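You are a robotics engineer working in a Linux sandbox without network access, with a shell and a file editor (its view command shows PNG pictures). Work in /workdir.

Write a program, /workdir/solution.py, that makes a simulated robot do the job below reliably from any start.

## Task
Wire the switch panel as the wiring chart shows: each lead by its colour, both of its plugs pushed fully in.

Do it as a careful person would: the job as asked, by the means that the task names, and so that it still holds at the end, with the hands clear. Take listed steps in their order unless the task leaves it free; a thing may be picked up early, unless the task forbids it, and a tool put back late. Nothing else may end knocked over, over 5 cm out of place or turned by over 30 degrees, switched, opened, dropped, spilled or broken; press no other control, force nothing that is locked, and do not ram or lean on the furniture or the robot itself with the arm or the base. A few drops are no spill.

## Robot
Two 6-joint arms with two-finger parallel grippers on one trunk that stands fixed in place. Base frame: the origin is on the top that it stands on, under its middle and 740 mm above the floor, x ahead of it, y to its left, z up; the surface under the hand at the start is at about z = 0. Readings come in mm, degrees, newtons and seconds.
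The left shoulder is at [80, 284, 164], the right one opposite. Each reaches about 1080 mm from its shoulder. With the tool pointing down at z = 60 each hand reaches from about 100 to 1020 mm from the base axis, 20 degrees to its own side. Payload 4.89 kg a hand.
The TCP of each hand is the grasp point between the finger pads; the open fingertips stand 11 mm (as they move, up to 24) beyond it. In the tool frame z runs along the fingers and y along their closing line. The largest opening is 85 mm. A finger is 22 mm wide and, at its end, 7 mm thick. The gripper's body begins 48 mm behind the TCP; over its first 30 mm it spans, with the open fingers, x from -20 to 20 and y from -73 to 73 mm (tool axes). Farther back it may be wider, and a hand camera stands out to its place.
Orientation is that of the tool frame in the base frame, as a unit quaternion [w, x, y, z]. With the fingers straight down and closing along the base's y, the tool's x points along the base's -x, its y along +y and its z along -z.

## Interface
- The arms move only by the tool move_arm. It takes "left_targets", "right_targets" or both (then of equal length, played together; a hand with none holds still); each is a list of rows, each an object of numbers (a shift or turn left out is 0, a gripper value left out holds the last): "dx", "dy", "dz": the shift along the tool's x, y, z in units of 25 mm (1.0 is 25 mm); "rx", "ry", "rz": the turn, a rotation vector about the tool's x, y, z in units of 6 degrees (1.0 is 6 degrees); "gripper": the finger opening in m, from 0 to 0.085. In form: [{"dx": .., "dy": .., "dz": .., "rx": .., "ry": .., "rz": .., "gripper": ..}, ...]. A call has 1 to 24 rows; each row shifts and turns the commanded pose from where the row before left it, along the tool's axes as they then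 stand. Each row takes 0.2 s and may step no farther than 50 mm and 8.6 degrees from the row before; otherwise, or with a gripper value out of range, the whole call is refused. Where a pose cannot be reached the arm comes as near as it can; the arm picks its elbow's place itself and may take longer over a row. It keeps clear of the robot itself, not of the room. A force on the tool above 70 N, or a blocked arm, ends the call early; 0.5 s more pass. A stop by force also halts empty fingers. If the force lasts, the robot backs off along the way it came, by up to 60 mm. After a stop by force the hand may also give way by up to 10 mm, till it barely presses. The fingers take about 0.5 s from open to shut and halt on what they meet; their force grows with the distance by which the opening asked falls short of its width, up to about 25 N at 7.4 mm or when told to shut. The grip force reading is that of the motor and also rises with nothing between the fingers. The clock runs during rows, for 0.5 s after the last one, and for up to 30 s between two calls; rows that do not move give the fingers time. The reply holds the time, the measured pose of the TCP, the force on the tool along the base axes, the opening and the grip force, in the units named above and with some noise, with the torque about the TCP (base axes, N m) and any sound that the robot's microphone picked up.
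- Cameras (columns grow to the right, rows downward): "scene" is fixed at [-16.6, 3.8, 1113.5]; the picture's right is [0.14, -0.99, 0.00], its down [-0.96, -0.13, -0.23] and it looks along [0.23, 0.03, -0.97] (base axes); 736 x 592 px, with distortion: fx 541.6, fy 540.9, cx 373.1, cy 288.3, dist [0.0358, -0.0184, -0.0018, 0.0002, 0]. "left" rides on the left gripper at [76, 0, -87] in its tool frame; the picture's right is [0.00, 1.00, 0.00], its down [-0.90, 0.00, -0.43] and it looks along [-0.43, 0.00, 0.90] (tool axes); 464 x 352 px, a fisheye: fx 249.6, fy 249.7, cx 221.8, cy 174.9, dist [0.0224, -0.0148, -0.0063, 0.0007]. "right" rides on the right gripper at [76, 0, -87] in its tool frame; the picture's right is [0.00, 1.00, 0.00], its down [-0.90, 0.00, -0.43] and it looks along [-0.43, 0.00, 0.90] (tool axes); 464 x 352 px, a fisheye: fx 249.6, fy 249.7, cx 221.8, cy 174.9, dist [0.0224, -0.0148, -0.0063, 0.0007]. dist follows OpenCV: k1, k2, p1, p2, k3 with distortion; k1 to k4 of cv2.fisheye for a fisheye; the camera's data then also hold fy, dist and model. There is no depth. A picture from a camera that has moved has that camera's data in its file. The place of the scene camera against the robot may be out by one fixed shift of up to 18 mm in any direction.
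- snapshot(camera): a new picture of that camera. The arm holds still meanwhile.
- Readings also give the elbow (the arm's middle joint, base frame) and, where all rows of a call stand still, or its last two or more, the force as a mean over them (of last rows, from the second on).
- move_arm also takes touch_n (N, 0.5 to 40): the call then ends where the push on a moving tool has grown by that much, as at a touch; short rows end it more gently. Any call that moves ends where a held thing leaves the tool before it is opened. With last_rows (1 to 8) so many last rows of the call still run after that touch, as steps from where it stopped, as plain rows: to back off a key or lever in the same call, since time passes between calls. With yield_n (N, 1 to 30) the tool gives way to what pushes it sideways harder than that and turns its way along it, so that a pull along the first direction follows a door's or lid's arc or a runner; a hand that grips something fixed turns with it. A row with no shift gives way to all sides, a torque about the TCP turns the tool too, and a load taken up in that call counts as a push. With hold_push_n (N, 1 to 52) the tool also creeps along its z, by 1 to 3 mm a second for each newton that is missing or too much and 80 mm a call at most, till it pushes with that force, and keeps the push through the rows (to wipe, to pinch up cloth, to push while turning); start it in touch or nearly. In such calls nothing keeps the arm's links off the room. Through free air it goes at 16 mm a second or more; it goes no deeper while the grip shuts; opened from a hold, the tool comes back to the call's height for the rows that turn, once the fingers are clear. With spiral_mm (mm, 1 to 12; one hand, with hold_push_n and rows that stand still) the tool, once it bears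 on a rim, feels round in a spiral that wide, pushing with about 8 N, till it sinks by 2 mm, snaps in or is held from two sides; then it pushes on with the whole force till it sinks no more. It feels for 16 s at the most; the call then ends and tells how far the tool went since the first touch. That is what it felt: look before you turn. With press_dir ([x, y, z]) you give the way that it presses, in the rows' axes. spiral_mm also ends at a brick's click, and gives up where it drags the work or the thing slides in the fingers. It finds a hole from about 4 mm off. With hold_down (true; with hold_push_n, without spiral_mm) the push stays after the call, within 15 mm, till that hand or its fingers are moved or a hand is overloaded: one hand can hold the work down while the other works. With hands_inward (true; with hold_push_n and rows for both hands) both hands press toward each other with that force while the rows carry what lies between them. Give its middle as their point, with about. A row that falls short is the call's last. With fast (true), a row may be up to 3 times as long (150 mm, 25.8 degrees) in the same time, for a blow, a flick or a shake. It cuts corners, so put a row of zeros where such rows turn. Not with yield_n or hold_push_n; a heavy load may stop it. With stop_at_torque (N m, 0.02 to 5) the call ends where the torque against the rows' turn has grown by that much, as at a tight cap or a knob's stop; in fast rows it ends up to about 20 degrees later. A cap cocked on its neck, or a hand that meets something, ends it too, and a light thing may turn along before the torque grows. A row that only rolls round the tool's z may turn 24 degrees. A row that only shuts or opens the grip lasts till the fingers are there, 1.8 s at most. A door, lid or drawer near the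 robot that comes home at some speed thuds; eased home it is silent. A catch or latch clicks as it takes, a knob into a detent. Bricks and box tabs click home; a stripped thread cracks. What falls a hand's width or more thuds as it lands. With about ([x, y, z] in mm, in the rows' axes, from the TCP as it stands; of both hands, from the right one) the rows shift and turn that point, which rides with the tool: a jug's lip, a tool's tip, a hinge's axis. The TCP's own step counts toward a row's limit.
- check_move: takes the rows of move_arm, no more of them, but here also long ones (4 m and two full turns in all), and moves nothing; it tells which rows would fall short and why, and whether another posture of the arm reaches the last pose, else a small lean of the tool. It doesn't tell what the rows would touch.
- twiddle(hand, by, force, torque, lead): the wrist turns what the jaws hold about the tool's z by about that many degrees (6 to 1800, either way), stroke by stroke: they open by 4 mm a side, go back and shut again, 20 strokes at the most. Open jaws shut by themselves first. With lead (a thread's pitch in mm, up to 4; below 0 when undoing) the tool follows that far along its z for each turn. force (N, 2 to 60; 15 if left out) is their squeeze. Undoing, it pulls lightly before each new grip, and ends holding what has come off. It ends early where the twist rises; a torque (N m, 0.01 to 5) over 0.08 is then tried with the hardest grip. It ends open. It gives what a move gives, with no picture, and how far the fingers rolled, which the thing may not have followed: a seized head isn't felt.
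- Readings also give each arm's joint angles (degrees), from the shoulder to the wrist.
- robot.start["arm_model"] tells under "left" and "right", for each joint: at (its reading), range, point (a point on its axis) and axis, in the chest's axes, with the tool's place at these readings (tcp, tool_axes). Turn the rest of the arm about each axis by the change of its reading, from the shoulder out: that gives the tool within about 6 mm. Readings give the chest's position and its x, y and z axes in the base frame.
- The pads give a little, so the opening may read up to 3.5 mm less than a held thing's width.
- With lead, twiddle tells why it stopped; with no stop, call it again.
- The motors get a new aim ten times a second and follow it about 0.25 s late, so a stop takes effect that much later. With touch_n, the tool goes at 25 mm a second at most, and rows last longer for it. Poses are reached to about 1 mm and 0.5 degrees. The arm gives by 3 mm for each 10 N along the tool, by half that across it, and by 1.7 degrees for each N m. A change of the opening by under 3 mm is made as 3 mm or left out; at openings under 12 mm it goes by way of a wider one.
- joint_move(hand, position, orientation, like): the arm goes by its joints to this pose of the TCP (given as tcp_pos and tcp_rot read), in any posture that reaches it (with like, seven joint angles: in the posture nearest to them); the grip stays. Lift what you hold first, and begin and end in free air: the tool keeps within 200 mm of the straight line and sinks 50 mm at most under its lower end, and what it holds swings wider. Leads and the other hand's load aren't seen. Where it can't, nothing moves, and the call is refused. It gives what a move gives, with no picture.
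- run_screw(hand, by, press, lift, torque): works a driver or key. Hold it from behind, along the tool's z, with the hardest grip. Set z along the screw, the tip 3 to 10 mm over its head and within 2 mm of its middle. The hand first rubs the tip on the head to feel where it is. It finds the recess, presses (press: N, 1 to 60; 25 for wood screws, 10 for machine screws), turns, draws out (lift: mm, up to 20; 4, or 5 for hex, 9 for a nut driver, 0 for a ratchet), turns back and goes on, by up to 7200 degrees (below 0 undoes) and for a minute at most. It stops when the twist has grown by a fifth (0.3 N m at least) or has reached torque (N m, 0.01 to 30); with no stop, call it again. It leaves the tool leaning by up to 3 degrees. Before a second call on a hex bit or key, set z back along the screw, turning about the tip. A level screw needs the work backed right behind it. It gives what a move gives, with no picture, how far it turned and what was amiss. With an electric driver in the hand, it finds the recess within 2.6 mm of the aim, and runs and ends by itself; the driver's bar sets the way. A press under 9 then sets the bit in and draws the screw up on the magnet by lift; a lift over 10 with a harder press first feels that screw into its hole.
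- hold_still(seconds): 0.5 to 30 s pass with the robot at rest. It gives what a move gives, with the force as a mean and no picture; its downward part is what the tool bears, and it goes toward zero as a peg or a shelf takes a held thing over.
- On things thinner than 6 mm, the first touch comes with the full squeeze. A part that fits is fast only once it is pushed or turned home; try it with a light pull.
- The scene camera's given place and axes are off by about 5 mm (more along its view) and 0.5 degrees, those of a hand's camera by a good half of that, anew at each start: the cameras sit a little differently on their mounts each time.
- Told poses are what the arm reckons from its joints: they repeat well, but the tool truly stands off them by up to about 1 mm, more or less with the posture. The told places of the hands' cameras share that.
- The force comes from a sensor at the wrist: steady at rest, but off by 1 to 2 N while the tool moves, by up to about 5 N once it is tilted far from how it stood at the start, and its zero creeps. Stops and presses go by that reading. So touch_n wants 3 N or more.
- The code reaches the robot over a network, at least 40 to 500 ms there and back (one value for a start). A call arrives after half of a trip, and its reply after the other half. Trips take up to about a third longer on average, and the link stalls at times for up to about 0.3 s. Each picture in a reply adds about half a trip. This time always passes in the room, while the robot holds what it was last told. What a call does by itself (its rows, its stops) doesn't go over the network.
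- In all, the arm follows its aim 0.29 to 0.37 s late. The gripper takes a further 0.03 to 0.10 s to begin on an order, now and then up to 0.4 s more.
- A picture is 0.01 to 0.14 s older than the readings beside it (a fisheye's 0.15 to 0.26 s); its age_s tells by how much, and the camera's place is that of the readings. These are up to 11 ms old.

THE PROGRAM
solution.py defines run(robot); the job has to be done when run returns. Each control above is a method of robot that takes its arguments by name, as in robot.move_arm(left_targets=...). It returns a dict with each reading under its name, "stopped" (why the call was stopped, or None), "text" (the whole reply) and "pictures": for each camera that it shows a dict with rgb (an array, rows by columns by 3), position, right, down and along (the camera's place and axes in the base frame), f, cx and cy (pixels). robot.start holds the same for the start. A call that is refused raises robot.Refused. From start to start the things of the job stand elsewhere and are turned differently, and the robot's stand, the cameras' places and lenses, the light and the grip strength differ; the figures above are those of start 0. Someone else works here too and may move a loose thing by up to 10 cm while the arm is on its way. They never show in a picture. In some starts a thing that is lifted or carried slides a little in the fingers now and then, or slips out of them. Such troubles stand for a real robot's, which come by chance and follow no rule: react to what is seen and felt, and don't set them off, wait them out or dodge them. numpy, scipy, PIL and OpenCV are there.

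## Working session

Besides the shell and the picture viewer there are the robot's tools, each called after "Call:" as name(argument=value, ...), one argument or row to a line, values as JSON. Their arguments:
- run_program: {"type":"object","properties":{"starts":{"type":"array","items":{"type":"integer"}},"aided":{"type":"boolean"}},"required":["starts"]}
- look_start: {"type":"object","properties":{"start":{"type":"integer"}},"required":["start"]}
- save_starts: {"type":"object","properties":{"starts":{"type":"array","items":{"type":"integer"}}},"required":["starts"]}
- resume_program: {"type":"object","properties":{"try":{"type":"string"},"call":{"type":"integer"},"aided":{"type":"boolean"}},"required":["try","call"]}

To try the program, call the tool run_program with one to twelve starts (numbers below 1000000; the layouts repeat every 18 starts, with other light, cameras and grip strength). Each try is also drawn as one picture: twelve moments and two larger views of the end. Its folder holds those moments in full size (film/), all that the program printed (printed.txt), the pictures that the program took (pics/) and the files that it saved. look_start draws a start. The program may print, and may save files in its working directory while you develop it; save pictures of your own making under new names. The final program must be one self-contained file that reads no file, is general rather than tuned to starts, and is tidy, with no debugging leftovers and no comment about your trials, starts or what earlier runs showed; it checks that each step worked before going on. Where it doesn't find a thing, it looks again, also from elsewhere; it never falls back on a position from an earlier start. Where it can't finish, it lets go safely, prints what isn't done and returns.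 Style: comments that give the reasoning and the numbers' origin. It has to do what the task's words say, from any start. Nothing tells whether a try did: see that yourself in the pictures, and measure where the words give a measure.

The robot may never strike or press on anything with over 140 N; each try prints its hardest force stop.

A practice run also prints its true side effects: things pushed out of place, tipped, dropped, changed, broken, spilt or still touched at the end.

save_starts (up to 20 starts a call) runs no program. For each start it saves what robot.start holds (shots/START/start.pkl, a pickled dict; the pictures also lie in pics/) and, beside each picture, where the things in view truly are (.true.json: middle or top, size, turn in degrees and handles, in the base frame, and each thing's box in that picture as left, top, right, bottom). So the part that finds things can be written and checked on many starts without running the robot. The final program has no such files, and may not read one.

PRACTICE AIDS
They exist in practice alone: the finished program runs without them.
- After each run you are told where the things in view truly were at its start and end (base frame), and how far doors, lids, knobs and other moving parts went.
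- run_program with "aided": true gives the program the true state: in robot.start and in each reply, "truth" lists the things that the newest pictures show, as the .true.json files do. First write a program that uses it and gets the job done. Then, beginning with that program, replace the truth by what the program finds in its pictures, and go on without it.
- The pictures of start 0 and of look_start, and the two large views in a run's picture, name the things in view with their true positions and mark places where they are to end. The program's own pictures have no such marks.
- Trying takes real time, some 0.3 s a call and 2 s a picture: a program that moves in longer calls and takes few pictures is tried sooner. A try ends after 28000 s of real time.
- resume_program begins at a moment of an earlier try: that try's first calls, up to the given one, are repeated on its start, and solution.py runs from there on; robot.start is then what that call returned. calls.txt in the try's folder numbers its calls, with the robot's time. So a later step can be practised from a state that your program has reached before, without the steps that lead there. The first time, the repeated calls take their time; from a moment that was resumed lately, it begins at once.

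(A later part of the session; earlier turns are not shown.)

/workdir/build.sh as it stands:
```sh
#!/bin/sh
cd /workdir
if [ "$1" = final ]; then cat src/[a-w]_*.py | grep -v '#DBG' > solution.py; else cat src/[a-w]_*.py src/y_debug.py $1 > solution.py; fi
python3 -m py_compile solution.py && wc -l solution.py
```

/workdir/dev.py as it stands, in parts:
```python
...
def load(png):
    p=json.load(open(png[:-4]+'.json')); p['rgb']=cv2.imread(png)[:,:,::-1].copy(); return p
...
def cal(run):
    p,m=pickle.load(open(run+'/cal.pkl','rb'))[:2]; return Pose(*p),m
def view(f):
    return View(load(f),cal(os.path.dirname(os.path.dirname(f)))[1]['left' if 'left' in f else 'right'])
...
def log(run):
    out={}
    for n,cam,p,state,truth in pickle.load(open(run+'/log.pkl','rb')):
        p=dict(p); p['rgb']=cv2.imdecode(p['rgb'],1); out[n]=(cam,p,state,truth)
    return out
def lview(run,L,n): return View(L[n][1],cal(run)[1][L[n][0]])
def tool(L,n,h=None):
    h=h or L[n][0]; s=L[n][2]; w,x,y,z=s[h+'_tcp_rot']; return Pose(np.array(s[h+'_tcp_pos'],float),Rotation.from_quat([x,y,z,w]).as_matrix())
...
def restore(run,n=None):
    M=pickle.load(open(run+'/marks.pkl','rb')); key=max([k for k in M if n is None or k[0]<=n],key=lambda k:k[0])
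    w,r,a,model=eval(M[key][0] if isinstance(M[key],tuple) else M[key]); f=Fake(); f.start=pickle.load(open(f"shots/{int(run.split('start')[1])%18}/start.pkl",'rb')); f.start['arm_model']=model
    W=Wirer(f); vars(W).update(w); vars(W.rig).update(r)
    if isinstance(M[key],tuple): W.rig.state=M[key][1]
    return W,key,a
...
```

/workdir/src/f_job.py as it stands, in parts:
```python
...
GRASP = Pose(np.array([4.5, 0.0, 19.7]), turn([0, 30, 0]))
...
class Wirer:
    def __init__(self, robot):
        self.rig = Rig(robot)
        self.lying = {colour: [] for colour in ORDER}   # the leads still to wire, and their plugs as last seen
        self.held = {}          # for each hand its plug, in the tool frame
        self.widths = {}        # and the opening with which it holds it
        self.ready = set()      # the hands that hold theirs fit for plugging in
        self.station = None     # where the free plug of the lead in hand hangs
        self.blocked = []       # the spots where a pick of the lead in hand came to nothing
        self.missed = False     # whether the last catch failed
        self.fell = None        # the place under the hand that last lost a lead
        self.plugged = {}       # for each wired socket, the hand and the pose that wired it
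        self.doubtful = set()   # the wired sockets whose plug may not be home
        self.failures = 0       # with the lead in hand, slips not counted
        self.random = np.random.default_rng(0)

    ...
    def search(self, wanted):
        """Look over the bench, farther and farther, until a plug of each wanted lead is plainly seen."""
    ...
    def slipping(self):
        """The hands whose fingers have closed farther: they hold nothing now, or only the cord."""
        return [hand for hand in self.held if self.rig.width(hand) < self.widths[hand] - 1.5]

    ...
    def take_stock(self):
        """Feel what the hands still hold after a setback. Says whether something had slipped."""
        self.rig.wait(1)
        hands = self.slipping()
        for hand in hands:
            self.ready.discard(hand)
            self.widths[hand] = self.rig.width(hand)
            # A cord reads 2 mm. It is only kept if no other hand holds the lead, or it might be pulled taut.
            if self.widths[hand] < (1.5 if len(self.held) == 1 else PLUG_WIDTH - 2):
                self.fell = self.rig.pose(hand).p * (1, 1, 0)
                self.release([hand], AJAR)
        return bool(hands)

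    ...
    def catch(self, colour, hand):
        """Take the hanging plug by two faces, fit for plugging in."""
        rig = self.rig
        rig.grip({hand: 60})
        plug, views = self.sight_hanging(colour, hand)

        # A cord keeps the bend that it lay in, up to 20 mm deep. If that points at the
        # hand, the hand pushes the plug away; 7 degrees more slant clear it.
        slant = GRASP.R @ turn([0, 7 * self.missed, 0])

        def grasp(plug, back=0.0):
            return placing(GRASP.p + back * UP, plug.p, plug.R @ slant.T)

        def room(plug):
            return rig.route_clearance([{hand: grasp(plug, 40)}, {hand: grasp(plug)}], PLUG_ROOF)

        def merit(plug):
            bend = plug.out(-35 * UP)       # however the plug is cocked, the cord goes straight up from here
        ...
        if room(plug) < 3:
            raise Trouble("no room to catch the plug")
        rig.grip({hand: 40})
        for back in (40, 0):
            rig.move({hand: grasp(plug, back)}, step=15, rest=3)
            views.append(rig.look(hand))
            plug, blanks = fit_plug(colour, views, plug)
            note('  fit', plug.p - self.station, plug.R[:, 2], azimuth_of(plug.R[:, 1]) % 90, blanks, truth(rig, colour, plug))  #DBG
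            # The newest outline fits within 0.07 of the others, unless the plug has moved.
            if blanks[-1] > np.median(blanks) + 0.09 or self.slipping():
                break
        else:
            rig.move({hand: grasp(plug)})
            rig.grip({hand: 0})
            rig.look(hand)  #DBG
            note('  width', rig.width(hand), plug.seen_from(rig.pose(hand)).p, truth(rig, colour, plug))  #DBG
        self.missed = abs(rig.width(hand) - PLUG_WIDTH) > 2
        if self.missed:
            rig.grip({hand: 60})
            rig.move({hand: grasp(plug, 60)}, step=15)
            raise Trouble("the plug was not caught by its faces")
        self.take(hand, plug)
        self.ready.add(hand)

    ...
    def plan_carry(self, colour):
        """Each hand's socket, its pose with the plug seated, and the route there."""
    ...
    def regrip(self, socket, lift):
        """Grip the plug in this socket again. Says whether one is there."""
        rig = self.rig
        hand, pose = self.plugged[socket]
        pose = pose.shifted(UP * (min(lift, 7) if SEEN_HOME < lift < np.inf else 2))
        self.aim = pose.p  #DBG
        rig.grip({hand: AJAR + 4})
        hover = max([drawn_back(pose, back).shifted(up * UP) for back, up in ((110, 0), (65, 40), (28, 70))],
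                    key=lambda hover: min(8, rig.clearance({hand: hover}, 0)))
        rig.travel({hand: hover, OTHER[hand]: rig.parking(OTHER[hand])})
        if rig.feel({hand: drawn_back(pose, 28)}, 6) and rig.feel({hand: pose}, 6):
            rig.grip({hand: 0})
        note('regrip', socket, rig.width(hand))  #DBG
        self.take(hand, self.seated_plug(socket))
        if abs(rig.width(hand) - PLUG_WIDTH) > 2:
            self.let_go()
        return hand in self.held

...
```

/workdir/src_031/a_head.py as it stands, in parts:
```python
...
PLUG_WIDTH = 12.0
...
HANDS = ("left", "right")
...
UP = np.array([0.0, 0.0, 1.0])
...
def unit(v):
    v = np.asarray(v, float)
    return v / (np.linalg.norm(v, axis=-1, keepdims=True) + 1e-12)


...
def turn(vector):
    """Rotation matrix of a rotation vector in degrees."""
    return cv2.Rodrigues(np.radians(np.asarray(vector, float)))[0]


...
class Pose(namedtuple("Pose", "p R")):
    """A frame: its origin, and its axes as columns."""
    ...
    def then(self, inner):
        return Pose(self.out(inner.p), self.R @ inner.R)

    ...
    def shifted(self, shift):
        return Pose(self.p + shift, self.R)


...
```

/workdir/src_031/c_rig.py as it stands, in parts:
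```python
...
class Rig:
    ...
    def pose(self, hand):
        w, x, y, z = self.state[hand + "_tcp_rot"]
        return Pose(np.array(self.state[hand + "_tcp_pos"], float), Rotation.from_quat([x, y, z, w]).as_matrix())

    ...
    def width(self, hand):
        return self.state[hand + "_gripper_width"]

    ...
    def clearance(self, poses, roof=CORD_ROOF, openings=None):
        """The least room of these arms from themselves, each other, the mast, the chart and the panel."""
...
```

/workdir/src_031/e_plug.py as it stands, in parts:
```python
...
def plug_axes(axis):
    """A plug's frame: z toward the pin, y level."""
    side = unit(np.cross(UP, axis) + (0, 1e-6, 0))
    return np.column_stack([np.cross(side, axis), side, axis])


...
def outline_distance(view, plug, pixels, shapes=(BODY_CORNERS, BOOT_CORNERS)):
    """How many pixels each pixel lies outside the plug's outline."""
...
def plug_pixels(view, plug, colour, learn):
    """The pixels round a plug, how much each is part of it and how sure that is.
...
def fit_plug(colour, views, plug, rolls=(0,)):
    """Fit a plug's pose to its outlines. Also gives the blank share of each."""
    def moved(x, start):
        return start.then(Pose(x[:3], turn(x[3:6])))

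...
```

```bash
cd /workdir && cat > t31.py <<'EOF'
from dev import *
import re
out=[]
runs=sorted(glob.glob('runs/024_*')+glob.glob('runs/032_*'))[int(sys.argv[1])::2]
for run in runs:
    T=open(run+'/printed.txt').read().splitlines(); L=log(run); M=pickle.load(open(run+'/marks.pkl','rb'))
    for i,l in enumerate(T):
        m=re.search(r'#(\d+) +fit \[(.*?)\] \[(.*?)\] [\d.]+ \[((?:[\d.]+ ){4}[\d.]+)\]',l)
        if not m: continue
        n=int(m.group(1)); W,k,a=restore(run,n); colour=a[0]
        ns=[x for x in sorted(L) if x<=n][-5:]; V=[lview(run,L,x) for x in ns]
        m4=re.search(r'fit \[(.*?)\] \[(.*?)\] ([\d.]+)',T[i-1])
        if not m4: continue
        p=Pose(W.station+np.array(m4.group(1).split(),float),plug_axes(unit(np.array(m4.group(2).split(),float))))
        p=min((p.then(Pose(np.zeros(3),turn([0,0,r]))) for r in range(0,360,3)),key=lambda q:np.linalg.norm(q.R[:,1]-tool(L,n).R[:,1]))
        p,_=fit_plug(colour,V[:4],p)
        t=[np.array(x['centre'])-p.out(UP) for x in (L[n][3] or []) if x['name']==colour+' plug']
        t=min(t,key=np.linalg.norm) if t else None
        out.append((run,n,colour,ns,tuple(p),t,np.array(m.group(4).split(),float)))
pickle.dump(out,open('catch%s.pkl'%sys.argv[1],'wb'))
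EOF
export OMP_NUM_THREADS=1; time (python3 t31.py 0 & python3 t31.py 1; wait)
cat > t32.py <<'EOF'
from dev import *
C=sorted(pickle.load(open('catch0.pkl','rb'))+pickle.load(open('catch1.pkl','rb')),key=lambda c:c[:2])
def drift(view, plug, colour):
    start=plug
    for learn in (False, True):
        pixels, member, weight = plug_pixels(view, plug, colour, learn)
        f=lambda x: np.r_[weight*(0.5-0.5*np.tanh((outline_distance(view,plug.shifted(x[:3]),pixels)-x[3])/1.3)-member),x[3]*SW]
        plug=plug.shifted(least_squares(f,np.zeros(4),loss='soft_l1',f_scale=.3,max_nfev=25,ftol=1e-4).x[:3])
    d=plug.p-start.p; s=unit(start.p-view.pose.p)
    return d@s, np.linalg.norm(d-(d@s)*s)
cur=None;R=[]
for run,n,colour,ns,p,t,b in C:
    if run!=cur: L=log(run); cur=run
    r=[]
    for SW in (2,20): r+=drift(lview(run,L,n),Pose(*p),colour)
    R.append(r)
    if b[-1]-np.median(b)>0.09 or abs(r[0])>5 or abs(r[2])>6 or r[1]>1.5: print(run[5:],n,colour,np.array(r),round(b[-1]-np.median(b),2),t if t is None or np.linalg.norm(t)<60 else '')
print(np.percentile(R,[2,10,50,90,95],axis=0))
EOF
python3 t32.py
```

```text
024_start19 55 red [16.51  0.52  6.59  0.27] 0.03 [ 0.48 -0.57 -1.2 ]
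024_start19 136 orange [13.02  0.63  4.63  0.45] 0.03 [-0.47 -0.31 -0.64]
024_start19 157 orange [12.82  0.84  4.98  0.64] 0.03 [ 0.88  0.03 -0.57]
024_start19 214 blue [8.86 0.5  9.03 0.5 ] -0.02 [-0.91 -0.65 -0.1 ]
024_start19 235 blue [17.09  0.75  6.45  0.56] 0.02 [-0.3   0.01 -0.68]
024_start19 292 purple [13.97  0.71  6.38  0.54] 0.05 None
024_start19 313 purple [8.22 0.53 5.01 0.45] 0.02 None
024_start19 369 brown [17.98  1.03 10.93  0.75] 0.0 [-0.77  0.33 -0.12]
024_start19 391 brown [15.85  0.29  8.63  0.13] 0.05 [ 0.51 -0.41 -0.66]
024_start19 448 yellow [10.58  0.51  5.71  0.44] 0.02 [-0.19  0.05 -0.38]
024_start19 469 yellow [16.88  0.62  3.05  0.24] 0.01 [-0.09  0.82 -0.16]
024_start21 49 red [17.86  1.1   8.57  0.86] 0.07 [-0.9   0.03 -0.61]
024_start21 71 red [8.94 0.34 5.96 0.27] 0.02 [ 0.71  0.32 -0.44]
024_start21 128 orange [15.7   0.56  7.14  0.41] 0.04 [-0.46  0.32 -1.  ]
024_start21 149 orange [14.51  0.76  1.31  0.52] 0.0 [ 0.59 -0.13  0.14]
024_start21 206 blue [ 9.59  0.27 10.36  0.29] -0.01 [-0.82  0.51  0.22]
024_start21 227 blue [15.78  1.02 10.52  0.86] 0.02 [ 0.57 -0.51 -1.27]
024_start21 284 purple [12.31  0.81 11.38  0.78] 0.06 None
024_start21 305 purple [12.98  0.69  6.27  0.53] 0.01 None
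024_start21 362 brown [13.99  0.52  9.37  0.42] 0.0 [-0.23  0.62 -0.33]
024_start21 383 brown [22.24  0.84 12.62  0.43] 0.03 [ 0.98 -0.3  -0.56]
024_start21 439 yellow [13.21  0.68  6.29  0.49] 0.04 [-0.02  0.23 -0.18]
024_start21 460 yellow [24.86  0.76  2.85  0.21] 0.06 [ 0.29 -0.06 -1.28]
024_start22 53 red [18.4   0.61  7.24  0.39] 0.0 [-0.45 -0.18 -0.95]
024_start22 74 red [12.77  0.72  3.83  0.51] 0.0 [ 0.64 -0.11 -0.41]
024_start22 131 orange [16.98  0.71  5.96  0.43] 0.0 [-0.11  0.42 -1.37]
024_start22 152 orange [19.09  0.66 -0.6   0.25] 0.01 [-0.17  0.27 -0.66]
024_start22 209 blue [9.75 0.12 9.32 0.12] -0.01 [-0.41  0.45 -0.19]
024_start22 230 blue [11.31  0.84  7.78  0.75] -0.01 [-0.06 -0.4  -1.51]
024_start22 287 purple [14.35  0.44  7.31  0.28] 0.01 [ 0.04  0.55 -0.75]
024_start22 308 purple [18.52  0.63  2.71  0.28] 0.04 None
024_start22 366 brown [13.03  0.42  7.11  0.29] 0.01 [-0.93  0.56 -0.  ]
024_start22 388 brown [13.73  0.44  8.33  0.34] 0.02 [-0.12 -0.1  -0.41]
024_start22 445 yellow [11.41  0.73  6.8   0.63] 0.02 [-0.14  0.39 -0.8 ]
024_start22 466 yellow [14.39  0.72  5.93  0.5 ] 0.03 [-0.72 -0.23 -0.91]
024_start26 49 red [16.25  0.84  6.94  0.62] 0.03 [-0.39  0.35 -0.84]
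024_start26 71 red [5.94 0.49 4.12 0.54] 0.02 [-0.79  0.38 -0.13]
024_start26 129 orange [15.87  0.56  4.12  0.34] -0.01 [-0.53  0.55 -0.68]
024_start26 150 orange [35.72  1.72  2.47  0.36] 0.02 [ 0.08  0.27 -0.47]
024_start26 207 blue [ 9.16  0.52 11.13  0.53] 0.0 [-0.74 -0.37 -0.38]
024_start26 228 blue [8.62 0.62 7.93 0.61] 0.0 [-0.56  0.42 -1.21]
024_start26 284 purple [15.32  0.36  7.09  0.18] 0.04 None
024_start26 305 purple [16.58  0.58  5.25  0.18] 0.03 None
024_start26 363 brown [12.1   0.47  7.61  0.37] 0.0 [-0.72 -0.45 -0.72]
024_start26 384 brown [18.89  0.42 10.19  0.21] 0.02 [-0.99  0.37 -1.06]
024_start26 441 yellow [13.55  0.82  9.06  0.69] 0.06 [-0.22 -0.1  -0.53]
024_start26 462 yellow [13.    0.57  5.21  0.34] 0.04 [-0.57 -0.01 -1.73]
024_start27 49 red [22.66  0.75  5.62  0.48] 0.01 [ 1.84 -0.29 -2.05]
024_start27 70 red [10.96  0.31  1.73  0.21] 0.02 [-0.76 -0.88  0.73]
024_start27 130 orange [18.83  0.47  1.22  0.44] -0.01 [ 2.12  0.01 -1.79]
024_start27 151 orange [44.23  1.82  0.61  0.24] 0.0 [-1.13 -0.82  0.68]
024_start27 210 blue [9.45 0.13 7.66 0.11] 0.0 [-1.26 -0.65  0.31]
024_start27 231 blue [22.92  4.    7.78  3.76] 0.18 [ 0.61 -2.88 -1.54]
024_start27 248 blue [18.48  3.16  4.12  2.94] 0.19 [-0.13 -1.38 -1.62]
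024_start27 285 blue [9.04 0.09 7.46 0.09] -0.02 [-1.13  0.81  0.01]
024_start27 306 blue [8.7  0.59 5.87 0.58] 0.04 [ 1.07  0.22 -1.42]
024_start27 362 purple [21.58  1.01  3.43  0.91] 0.05 [ 1.48 -0.65 -2.56]
024_start27 383 purple [9.88 0.59 8.75 0.56] 0.07 [-0.98 -0.92  0.09]
024_start27 440 brown [14.96  0.63  9.89  0.52] 0.02 [-1.17 -1.16 -0.09]
024_start27 461 brown [14.98  1.25  6.07  1.13] 0.05 [ 1.02  0.74 -2.07]
024_start28 52 red [17.22  0.26  4.98  0.28] 0.01 [ 0.54 -0.68 -1.02]
024_start28 74 red [24.9   1.02  5.91  0.4 ] 0.0 [-0.33  0.39 -0.1 ]
024_start28 133 orange [18.12  0.81  3.04  0.58] 0.0 [ 0.64 -0.19 -1.18]
024_start28 154 orange [10.86  0.7   5.28  0.56] 0.0 [-0.71 -0.49 -0.59]
024_start28 211 blue [9.36 0.63 8.23 0.62] -0.03 [-0.15 -0.13 -0.46]
024_start28 232 blue [16.82  0.44  7.18  0.26] 0.02 [ 0.65  0.31 -2.06]
024_start28 288 purple [11.7   0.23  5.19  0.04] 0.0 None
024_start28 309 purple [10.21  0.41  9.24  0.4 ] -0.01 None
024_start28 368 brown [15.59  0.36  8.81  0.26] 0.0 [-0.33 -0.63 -0.34]
024_start28 389 brown [44.37  1.5   5.39  0.33] 0.0 [ 0.67 -0.04 -2.09]
024_start28 445 yellow [11.63  0.72  5.29  0.58] 0.01 [-0.24 -0.68  0.51]
024_start28 466 yellow [9.97 0.19 1.23 0.11] 0.01 [ 0.7   0.7  -0.91]
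024_start28 488 yellow [14.43  0.52 11.15  0.61] 0.05 [ 0.88  0.09 -0.84]
024_start30 49 red [21.83  0.63  3.45  0.79] 0.03 [ 0.35  2.12 -2.92]
024_start30 70 red [6.81 0.28 1.77 0.28] 0.02 [-1.26 -0.39 -0.29]
024_start30 128 orange [22.52  0.7   2.47  0.8 ] 0.02 [ 1.16  1.13 -2.62]
024_start30 149 orange [38.98  1.46 -2.39  0.41] 0.01 [-1.75 -0.47  0.8 ]
024_start30 207 blue [10.49  0.43 13.49  0.52] 0.03 [-1.19 -1.01 -0.01]
024_start30 228 blue [22.06  1.19  3.91  1.16] 0.03 [-1.29  1.9  -3.82]
024_start30 284 purple [19.57  0.8   3.79  0.82] 0.04 None
024_start30 305 purple [6.35 0.63 4.62 0.62] 0.03 None
024_start30 361 brown [11.24  0.63  4.74  0.5 ] 0.03 [-2.07 -0.59  0.89]
024_start30 382 brown [19.33  0.92  9.37  1.02] 0.03 [-0.69  0.34 -3.49]
024_start30 439 yellow [8.58 0.18 4.72 0.1 ] 0.03 [-2.26 -1.04  0.5 ]
024_start30 460 yellow [27.05  1.22 -0.86  0.91] 0.0 [-0.58  1.34 -3.63]
024_start31 49 red [16.7   0.56  9.06  0.44] 0.02 [ 1.35 -0.91 -1.45]
024_start31 70 red [41.75  1.38  6.68  0.26] 0.02 [-1.02 -0.42  0.47]
024_start31 129 orange [16.57  0.87  7.49  0.63] 0.06 [ 0.63  0.22 -1.82]
024_start31 150 orange [23.59  0.96  3.81  0.3 ] 0.0 [-0.86 -0.68 -0.17]
024_start31 207 blue [8.49 0.08 7.7  0.09] -0.02 [-0.79 -0.75 -0.44]
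024_start31 228 blue [20.25  0.72  7.57  0.46] 0.04 [ 1.04 -0.05 -1.52]
024_start31 284 purple [16.43  0.71 10.11  0.58] 0.05 [ 0.95 -0.45 -1.07]
024_start31 305 purple [14.01  0.62  5.38  0.43] 0.01 [-0.55 -0.79 -0.15]
024_start31 363 brown [15.85  0.47  9.78  0.29] 0.0 [-0.25  0.42 -0.2 ]
024_start31 385 brown [15.03  0.37 10.44  0.27] 0.0 [ 1.03 -0.35 -1.28]
024_start31 441 yellow [10.81  0.31  6.41  0.26] 0.02 [-0.71 -0.25 -0.85]
024_start31 462 yellow [9.51 0.32 4.51 0.18] 0.02 [ 0.99  0.64 -1.02]
024_start34 49 red [15.48  0.29  8.69  0.13] 0.04 [ 0.43  0.42 -1.67]
024_start34 70 red [15.25  0.58  1.33  0.19] 0.02 [-0.42 -0.13 -0.03]
024_start34 127 orange [17.9   0.31  6.27  0.15] 0.01 [ 0.93  0.76 -1.35]
024_start34 148 orange [32.67  1.22  2.05  0.2 ] 0.02 [-0.24  0.17  0.39]
024_start34 207 blue [12.9   0.57  8.58  0.45] -0.01 [-0.48 -0.06 -0.95]
024_start34 228 blue [15.43  0.78  8.34  0.65] 0.02 [-0.09  0.36 -1.35]
024_start34 284 purple [16.87  0.39  7.73  0.28] 0.03 None
024_start34 305 purple [10.55  0.33  7.41  0.28] 0.03 None
024_start34 361 brown [17.09  0.48  6.37  0.21] 0.0 [-0.7  -0.45 -1.3 ]
024_start34 383 brown [22.77  0.61  7.72  0.36] 0.04 [ 0.39  0.99 -0.61]
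024_start34 441 yellow [12.38  0.54  7.14  0.44] 0.04 [ 0.19  0.65 -0.74]
024_start34 462 yellow [16.69  0.81  6.44  0.61] 0.02 [-0.25  1.4  -1.45]
024_start35 49 red [18.65  1.12  6.35  0.81] 0.02 [-1.07  0.12 -0.16]
024_start35 70 red [18.04  1.01  3.29  0.5 ] 0.01 [ 0.31 -1.27 -1.08]
024_start35 130 orange [17.42  0.81  2.71  0.59] 0.01 [-0.97  0.71  0.21]
024_start35 151 orange [11.36  0.7   2.2   0.47] 0.0 [ 0.44 -0.84 -1.25]
024_start35 210 blue [11.17  0.48 11.21  0.47] 0.0 [ 0.06 -0.17 -0.14]
024_start35 231 blue [14.22  1.37  4.61  0.99] -0.01 [-0.89 -0.17 -0.85]
024_start35 287 purple [16.68  1.07  7.26  0.85] 0.03 [-1.5  -0.55 -0.32]
024_start35 308 purple [12.33  0.68  5.83  0.48] 0.04 None
024_start35 364 brown [16.65  0.82 12.18  0.66] 0.07 [ 0.44  0.12 -0.39]
024_start35 385 brown [13.59  1.49  6.1   1.22] 0.02 [-0.78 -0.12 -0.6 ]
024_start35 443 yellow [20.64  1.36  9.89  1.01] 0.05 [0.24 0.4  0.05]
024_start35 473 yellow [16.21 13.45 15.82 13.42] 0.1 [ 11.1  -19.33   4.61]
024_start35 531 yellow [42.07  1.11 11.61  0.52] 0.1 [-5.22  7.92 -4.45]
024_start35 548 yellow [22.32  1.15  7.89  1.01] 0.11 [ 6.81  3.22 -2.93]
024_start35 585 yellow [20.21  0.86  6.78  0.44] 0.07 [-0.31  0.15 -0.08]
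024_start35 606 yellow [5.3  0.93 0.05 0.71] 0.0 [-1.33  0.78 -0.32]
032_start36 49 red [17.43  0.38  5.64  0.13] 0.02 None
032_start36 70 red [17.47  1.05  2.05  0.38] 0.01 None
032_start36 129 orange [21.42  0.28  2.52  0.04] -0.01 None
032_start36 150 orange [37.48  1.7  -1.93  0.26] 0.0 None
032_start36 207 blue [8.1  0.57 8.76 0.59] -0.01 None
032_start36 228 blue [14.35  0.64  1.99  0.49] -0.02 None
032_start36 285 purple [22.2   0.77  6.49  0.36] 0.04 None
032_start36 306 purple [21.29  1.12  3.58  0.59] 0.06 None
032_start36 362 brown [21.96  1.06 10.83  0.72] 0.01 None
032_start36 383 brown [10.7   0.44  3.98  0.45] 0.0 None
032_start36 439 yellow [10.71  0.61  4.67  0.48] 0.03 None
032_start36 460 yellow [28.52  0.91  3.05  0.39] 0.04 None
032_start38 48 red [13.08  0.47  5.09  0.22] 0.02 None
032_start38 69 red [22.85  1.09  3.85  0.63] 0.0 None
032_start38 127 orange [20.34  1.16  0.06  0.58] -0.02 None
032_start38 148 orange [52.95  2.44 -2.97  0.52] 0.01 None
032_start38 205 blue [10.33  0.94 15.15  1.12] 0.03 None
032_start38 226 blue [12.16  0.52  8.76  0.5 ] 0.01 None
032_start38 285 purple [26.53  2.05 14.33  1.98] 0.17 None
032_start38 302 purple [14.37  1.34 -0.9   0.86] -0.01 None
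032_start38 323 purple [15.49  1.26 13.37  1.18] 0.12 None
032_start38 360 purple [13.96  1.36  4.72  1.11] -0.01 None
032_start38 381 purple [71.69  2.59 11.68  2.51] 0.14 None
032_start38 398 purple [9.16 0.34 6.42 0.24] 0.05 None
032_start38 457 brown [19.22  1.07 14.39  0.94] 0.07 None
032_start38 478 brown [13.33  0.95  2.09  0.62] 0.0 None
032_start38 534 yellow [7.2  0.45 3.62 0.35] 0.03 None
032_start38 555 yellow [20.26  0.94 -2.85  0.37] 0.01 None
032_start41 49 red [15.51  0.64  3.1   0.38] 0.01 None
032_start41 70 red [8.6  0.35 4.33 0.25] 0.01 None
032_start41 93 red [14.78  1.01  2.19  0.53] 0.01 None
032_start41 150 orange [18.44  0.66  0.5   0.34] 0.0 None
032_start41 171 orange [15.45  0.73  3.52  0.32] 0.0 None
032_start41 229 blue [10.98  0.32 15.01  0.49] 0.03 None
032_start41 250 blue [14.1   0.85  2.47  0.47] 0.01 None
032_start41 305 purple [12.36  1.06  3.37  0.75] 0.01 None
032_start41 326 purple [ 8.96  0.6  12.62  0.76] 0.06 None
032_start41 384 brown [15.13  1.16 13.32  1.09] 0.06 None
032_start41 405 brown [15.96  0.91  4.56  0.57] 0.0 None
032_start41 461 yellow [15.73  0.93 10.07  0.73] 0.06 None
032_start41 482 yellow [16.68  1.09  4.62  0.78] 0.03 None
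032_start41 505 yellow [8.68 0.85 6.39 0.81] 0.01 None
032_start42 49 red [14.99  0.76  6.63  0.55] 0.03 None
032_start42 70 red [37.5   1.47  6.06  0.26] 0.03 None
032_start42 128 orange [-43.7   11.24 -10.23  13.13] 0.48 None
032_start42 145 orange [10.97  0.15  4.22  0.23] 0.01 None
032_start42 166 orange [27.    1.33 -4.52  0.4 ] 0.02 None
032_start42 225 blue [11.93  0.36  9.    0.28] 0.0 None
032_start42 246 blue [13.64  0.58  5.59  0.38] 0.02 None
032_start42 303 purple [17.38  0.95  5.9   0.64] 0.02 None
032_start42 324 purple [24.16  0.79  4.19  0.23] 0.02 None
032_start42 381 brown [11.91  0.39  6.23  0.22] 0.0 None
032_start42 402 brown [10.59  0.28  6.49  0.28] -0.02 None
032_start42 459 yellow [21.92  1.03  8.26  0.63] 0.04 None
032_start42 480 yellow [16.3   0.63  3.6   0.29] 0.02 None
032_start43 55 red [15.75  0.88  8.02  0.71] 0.02 None
032_start43 76 red [12.3   0.28  5.12  0.18] 0.02 None
032_start43 133 orange [15.71  1.26  4.62  0.98] 0.01 None
032_start43 154 orange [14.7   0.51  3.29  0.2 ] 0.03 None
032_start43 177 orange [11.73  0.73  4.28  0.61] 0.06 None
032_start43 234 blue [ 8.32  0.47 11.31  0.51] -0.01 None
032_start43 255 blue [11.3   0.76  9.56  0.71] 0.0 None
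032_start43 312 purple [14.15  0.67  8.95  0.54] 0.04 None
032_start43 333 purple [11.69  0.58  7.64  0.48] 0.04 None
032_start43 389 brown [11.7   0.4  10.89  0.37] -0.01 None
032_start43 410 brown [16.17  1.02 13.67  0.94] 0.0 None
032_start43 466 yellow [10.08  0.42  8.24  0.38] 0.04 None
032_start43 487 yellow [15.09  0.65  1.74  0.42] 0.01 None
032_start45 49 red [19.89  0.98  7.05  0.73] 0.02 None
032_start45 70 red [18.72  0.6   4.27  0.31] 0.04 None
032_start45 127 orange [19.57  1.04  5.77  0.7 ] 0.01 None
032_start45 148 orange [38.9   1.93  4.2   0.51] 0.04 None
032_start45 207 blue [13.44  0.93  8.    0.8 ] 0.0 None
032_start45 228 blue [18.2   1.24  6.41  0.97] 0.04 None
032_start45 284 purple [17.71  0.9   5.99  0.74] 0.04 None
032_start45 305 purple [42.86  2.05  2.24  0.31] 0.04 None
032_start45 380 brown [20.53  1.09 10.71  0.76] 0.0 None
032_start45 401 brown [19.59  0.91  5.98  0.68] 0.01 None
032_start45 458 yellow [11.15  0.65  4.49  0.44] 0.05 None
032_start45 479 yellow [26.33  0.34 -1.18  0.54] 0.03 None
032_start47 49 red [18.37  0.91  4.4   0.47] 0.0 None
032_start47 70 red [9.   0.54 0.25 0.31] 0.05 None
032_start47 150 red [16.38  4.38  7.77  4.18] 0.16 None
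032_start47 187 red [18.16  5.   -1.29  4.77] 0.33 None
032_start47 204 red [18.6  12.03 18.92 11.95] 0.81 None
032_start47 269 red [12.49  0.23 -1.49  0.31] 0.0 None
032_start47 290 red [9.99 0.71 9.41 0.7 ] 0.0 None
032_start47 349 blue [10.51  0.45 11.63  0.44] 0.0 None
032_start47 370 blue [13.6   0.37  3.63  0.27] 0.0 None
032_start47 393 blue [13.96  0.37  2.79  0.28] -0.03 None
032_start47 449 brown [12.04  0.56 10.45  0.52] 0.0 None
032_start47 471 brown [11.27  0.7   4.84  0.61] -0.01 None
032_start47 527 yellow [13.93  0.35  1.34  0.28] 0.03 None
032_start47 548 yellow [18.66  0.49  2.6   0.29] 0.01 None
032_start47 626 orange [23.2   0.64  3.98  0.34] 0.0 None
032_start47 647 orange [6.48 0.51 1.91 0.44] 0.0 None
032_start47 708 purple [14.63  0.56  5.13  0.31] 0.07 None
032_start47 729 purple [8.53 0.62 8.6  0.62] 0.09 None
032_start50 49 red [16.75  0.55  6.97  0.32] 0.04 None
032_start50 70 red [14.38  0.38 -3.    0.17] 0.02 None
032_start50 129 orange [18.09  0.71  5.06  0.47] 0.0 None
032_start50 150 orange [37.96  1.69  0.53  0.33] 0.03 None
032_start50 208 blue [11.2   0.38 10.66  0.38] -0.01 None
032_start50 229 blue [12.78  0.57  6.4   0.6 ] 0.04 None
032_start50 286 purple [15.15  0.58  7.84  0.49] 0.06 None
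032_start50 382 brown [11.06  0.44  6.25  0.26] 0.02 None
032_start50 404 brown [15.17  0.69  6.78  0.67] 0.04 None
032_start50 462 yellow [10.86  0.27  4.03  0.17] 0.02 None
032_start50 483 yellow [19.93  0.73  2.44  0.67] 0.03 None
032_start51 49 red [13.71  0.76  6.24  0.56] 0.01 None
032_start51 70 red [33.61  1.35  1.99  0.13] 0.02 None
032_start51 128 orange [17.33  0.58  1.49  0.2 ] 0.0 None
032_start51 149 orange [11.7   0.64  5.78  0.48] 0.03 None
032_start51 208 blue [10.02  0.63  9.5   0.62] 0.0 None
032_start51 229 blue [17.22  0.7   5.4   0.4 ] 0.0 None
032_start51 285 purple [20.38  0.91  7.18  0.57] 0.02 None
032_start51 306 purple [10.14  0.14  7.49  0.11] 0.0 None
032_start51 362 brown [19.48  0.82  8.13  0.43] -0.01 None
032_start51 384 brown [16.67  0.73  9.    0.52] -0.02 None
032_start51 440 yellow [14.26  0.19  6.64  0.11] 0.04 None
032_start51 461 yellow [15.26  0.51  1.73  0.23] 0.03 None
032_start53 49 red [23.93  1.18  4.15  0.66] 0.04 None
032_start53 70 red [21.84  0.99  5.26  0.46] 0.03 None
032_start53 127 orange [21.68  0.96  2.75  0.54] -0.02 None
032_start53 148 orange [51.23  2.17 -5.25  0.27] 0.0 None
032_start53 207 blue [10.75  0.73 11.1   0.73] 0.0 None
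032_start53 228 blue [12.31  0.73  4.61  0.5 ] 0.02 None
032_start53 284 purple [17.81  0.62  4.79  0.36] 0.06 None
032_start53 305 purple [10.83  0.46  3.22  0.28] 0.02 None
032_start53 360 brown [14.32  0.6  14.21  0.6 ] 0.06 None
032_start53 381 brown [15.54  1.16  7.42  0.92] 0.03 None
032_start53 437 yellow [19.84  1.22 11.3   0.95] 0.05 None
032_start53 458 yellow [18.85  0.93 -0.11  0.56] 0.01 None
[[ 6.37  0.14 -2.77  0.1 ]
 [ 9.34  0.32  1.33  0.2 ]
 [15.26  0.69  5.96  0.47]
 [23.24  1.34 10.83  0.92]
 [35.81  1.82 12.2   1.12]]
real	0m30.977s
user	1m0.511s
sys	0m0.675s
```

```bash
cd /workdir && python3 - <<'EOF'
s=open('src/f_job.py').read()
def rep(a,b):
    global s
    assert s.count(a)==1,(a,s.count(a)); s=s.replace(a,b)
rep('''        self.missed = False     # whether the last catch failed
''','')
rep('''        # A cord keeps the bend that it lay in, up to 20 mm deep. If that points at the
        # hand, the hand pushes the plug away; 7 degrees more slant clear it.
        slant = GRASP.R @ turn([0, 7 * self.missed, 0])
''','''        # A cord keeps the bend that it lay in, up to 20 mm deep. If that points at the hand, the hand
        # pushes the plug away. 7 degrees more slant clear it, so two of three retries use them.
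        slant = GRASP.R @ turn([0, 7 if self.failures % 3 else 0, 0])
''')
rep('''            # The newest outline fits within 0.07 of the others, unless the plug has moved.
            if blanks[-1] > np.median(blanks) + 0.09 or self.slipping():
''','''            # The newest outline fits within 0.07 of the others, unless the plug has moved.
            # If that keeps happening, a nudge of 3 mm (0.2) is left for the socket to correct.
            if blanks[-1] - np.median(blanks) > (0.09 if self.failures < 2 else 0.2) or self.slipping():
''')
rep('''        self.missed = abs(rig.width(hand) - PLUG_WIDTH) > 2
        if self.missed:
''','''        if abs(rig.width(hand) - PLUG_WIDTH) > 2:
''')
rep('''        self.ready.discard(hand)
        self.missed = True      # most likely it does not sit in the fingers where it should
''','''        self.ready.discard(hand)    # most likely it does not sit in the fingers where it should
''')
open('src/f_job.py','w').write(s)
EOF
grep -n missed src/*.py | cut -c1-120; cat > t33.py <<'EOF'
from dev import *
note=lambda *a: None
seen=set()
for run in sorted(glob.glob('runs/02[34]_*')+glob.glob('runs/032_*')):
    M=pickle.load(open(run+'/marks.pkl','rb')); p=cal(run)[0]; key=tuple(np.round(p.p[:2]/10).astype(int))
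    if key in seen: continue
    seen.add(key); out=[]; done=set()
    for k in M:
        if k[1]!='plan_carry': continue
        W,kk,a=restore(run,k[0])
        if kk!=k or a[0] in done: continue
        done.add(a[0])
        W.held={h:Pose(GRASP.p,turn([0,37,0])) for h in HANDS}
        try: s,seated,route=W.plan_carry(a[0]); out.append('%s %.0f'%(a[0][:3],W.rig.clearance(seated,0)))
        except Trouble as t: out.append(a[0][:3]+' FAIL')
    print(run[5:],p.p[:2].round(),*out)
EOF
python3 t33.py
```

```text
src/f_job.py:268:            raise Trouble("the fingers missed the plug")Traceback (most recent call last):
  File "/workdir/t33.py", line 14, in <module>
    try: s,seated,route=W.plan_carry(a[0]); out.append('%s %.0f'%(a[0][:3],W.rig.clearance(seated,0)))
                        ~~~~~~~~~~~~^^^^^^
  File "<string>", line 1278, in plan_carry
NameError: name 'note' is not defined. Did you mean: 'None'?
```

```bash
cd /workdir && sed -i 's/^note=lambda \*a: None/import dev; dev.note=lambda *a: None/' t33.py && python3 t33.py; ./build.sh final; awk 'length>120' solution.py | wc -l; python3 -m pyflakes solution.py 2>&1 | head -3; python3 -m pycodestyle --version 2>&1 | head -1
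```

```text
023_start11 [341.  70.] red 36 ora 38 blu 37 pur 38 bro 27 yel 32
023_start15 [241. -30.] red 20 ora 20 blu 28 pur 19 bro 24 yel 21
023_start6 [341. -31.] red 38 ora 34 blu 38 pur 38 bro 34 yel 29
024_start21 [341.  20.] red 38 ora 36 blu 38 pur 38 bro 22 yel 36
024_start28 [341. -80.] red 28 ora 30 blu 38 pur 38 bro 30 yel 29
1514 solution.py
22
python3.13: No module named pyflakes
python3.13: No module named pycodestyle
```

```bash
cd /workdir && cat > lint.py <<'EOF'
import ast,re,collections
src=open('solution.py').read(); t=ast.parse(src); L=src.splitlines()
for i,l in enumerate(L,1):
    if len(l)>120: print(i,'long',len(l),l.strip())
    if l!=l.rstrip(): print(i,'trailing')
    if re.match(r'(def|class|@|# -----)',l) and i>3 and not L[i-2].startswith(('@','#')) and (L[i-2] or (L[i-3] and not L[i-3].startswith('# ---'))): print(i,'blank lines before',l[:40])
if '\n\n\n\n' in src: print('triple blank')
loads=collections.Counter([n.id for n in ast.walk(t) if isinstance(n,ast.Name) and isinstance(n.ctx,ast.Load)]+[n.attr for n in ast.walk(t) if isinstance(n,ast.Attribute) and isinstance(n.ctx,ast.Load)])
for n in ast.walk(t):
    if isinstance(n,(ast.FunctionDef,ast.ClassDef)) and not loads[n.name] and n.name not in('run','__init__'): print('unused def',n.name)
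    if isinstance(n,ast.Attribute) and isinstance(n.ctx,ast.Store) and not loads[n.attr]: print('unused attr',n.attr)
    if isinstance(n,ast.FunctionDef):
        ld={m.id for m in ast.walk(n) if isinstance(m,ast.Name) and isinstance(m.ctx,ast.Load)}
        st={m.id for m in ast.walk(n) if isinstance(m,ast.Name) and isinstance(m.ctx,ast.Store)}|{a.arg for a in n.args.args}
        if st-ld-{'_','self'}: print('unused local',n.name,st-ld-{'_','self'})
for n in t.body:
    if isinstance(n,ast.Assign):
        for m in ast.walk(n.targets[0]):
            if isinstance(m,ast.Name) and not loads[m.id]: print('unused const',m.id)
    if isinstance(n,(ast.Import,ast.ImportFrom)):
        for a in n.names:
            if not loads[a.asname or a.name]: print('unused import',a.name)
import builtins
defined={n.id for n in ast.walk(t) if isinstance(n,ast.Name) and isinstance(n.ctx,ast.Store)}|{n.name for n in ast.walk(t) if isinstance(n,(ast.FunctionDef,ast.ClassDef,ast.ExceptHandler))}|{n.arg for n in ast.walk(t) if isinstance(n,ast.arg)}|{(a.asname or a.name) for n in ast.walk(t) if isinstance(n,(ast.Import,ast.ImportFrom)) for a in n.names}|set(dir(builtins))
print('undefined',{n.id for n in ast.walk(t) if isinstance(n,ast.Name)}-defined)
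EOF
./build.sh final; python3 lint.py
```

```text
1514 solution.py
364 long 124 room.append((box_distance(self.panel.into(centres), (*PANEL_LOW, -999), (*PANEL_HIGH, roof)) - radii).min())
417 long 121 places = {h: self.arms[h].base * (1, 1, 0) + (330, -SIDE[h] * inward, max(340, here[h].p[2])) for h in goals}
754 long 123 return np.concatenate([weight * (0.5 - 0.5 * np.tanh((outline_distance(view, pose, pixels) - x[6]) / 1.3) - member)
784 long 130 lift = min(lifts, key=lambda z: weight * (member - 0.5) @ np.tanh(outline_distance(view, seated.shifted(UP * z), pixels)))
933 long 124 for _, view in self.look_at(place, [(azimuth + a, pitch * p) for p in (1, 0.4, -1) for a in (0, 30, -30)])]
935 long 121 plug = len(views) > 1 and rough_plug(colour, views, place + (-130, -130, 5), place + (130, 130, 65), -24, decoys)
939 long 130 return [Sighting(plug.shifted(UP * max(0, PLUG_WIDTH / 2 - plug.p[2])), 0.85, {}, dict.fromkeys(LANDINGS, 0.025))]
1011 long 125 merit = (min(room, 20) - np.abs(style) @ (0.03, 0.3, 0.9) - 300 * sighting.crowding[ahead] - 0.4 * abs(ahead)
1056 long 121 spots = [s.pose.out(-back * UP) for sightings in self.lying.values() for s in sightings for back in (0, 70, 140)]
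1075 long 126 room = min(rig.clearance({h: pose, OTHER[h]: placing(FINGERTIP, station, tool_axes(OWN_SIDE[OTHER[h]] + d, -40))},
1093 long 123 stand_by = placing(FINGERTIP, self.station + 70 * (heading(OWN_SIDE[other]) + UP), tool_axes(OWN_SIDE[other], -30))
1176 long 132 low = placing(self.held[giver].p, self.station + 12 * aside + 22 * UP, leaning(OWN_SIDE[giver], more) @ middle[giver].R)
1216 long 124 return [{hand: here.shifted(-130 * UP)}] + [{hand: placing(FINGERTIP, end + z * UP, here.R)} for z in (130, 26)]
1219 long 128 end = max(ends, key=lambda end: 4 * min(30, rig.route_clearance(route(end))) + self.elbow_room([end, (start + end) / 2])
1290 long 129 for count, push in enumerate((20, 22, 24, 26, 26, 26)):    # it takes about 10 N, and slides in the fingers from about 35
1297 long 130 wiggle = np.outer(1.5 * np.sin(phases), unit(axes[:, 2] * (1, 1, 0))) + np.outer(0.8 * np.sin(phases / 2), axes[:, 1])
1313 long 125 if rig.state["stopped"] or (rig.force(hand) - idle)[2] > 12:    # a pin in its hole meets 5 N here, one on the rim 18
1327 long 124 routes = [[{hand: rig.pose(hand).shifted(30 * UP)}] + self.approach({hand: socket}, {hand: seated}, out, 70)
1346 long 126 if rig.feel(clearest([drawn_back(start, back).shifted(up * UP) for back, up in ((75, 0), (40, 30), (0, 65))]), 5):
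1351 long 123 rig.move(clearest([placing(FINGERTIP, start.out(FINGERTIP) + 6 * UP, leaning(azimuth_of(side), lean) @ start.R)
1372 long 124 low = {h: pose.shifted(UP * (height - pose.p[2])) for h, pose in rig.poses().items() if pose.p[2] < height - 20}
1435 long 131 seen.append(np.inf if socket in empty else standing_out(view, self.seated_plug(socket), COLOUR_AT[socket]))
unused def on_level
undefined set()
```

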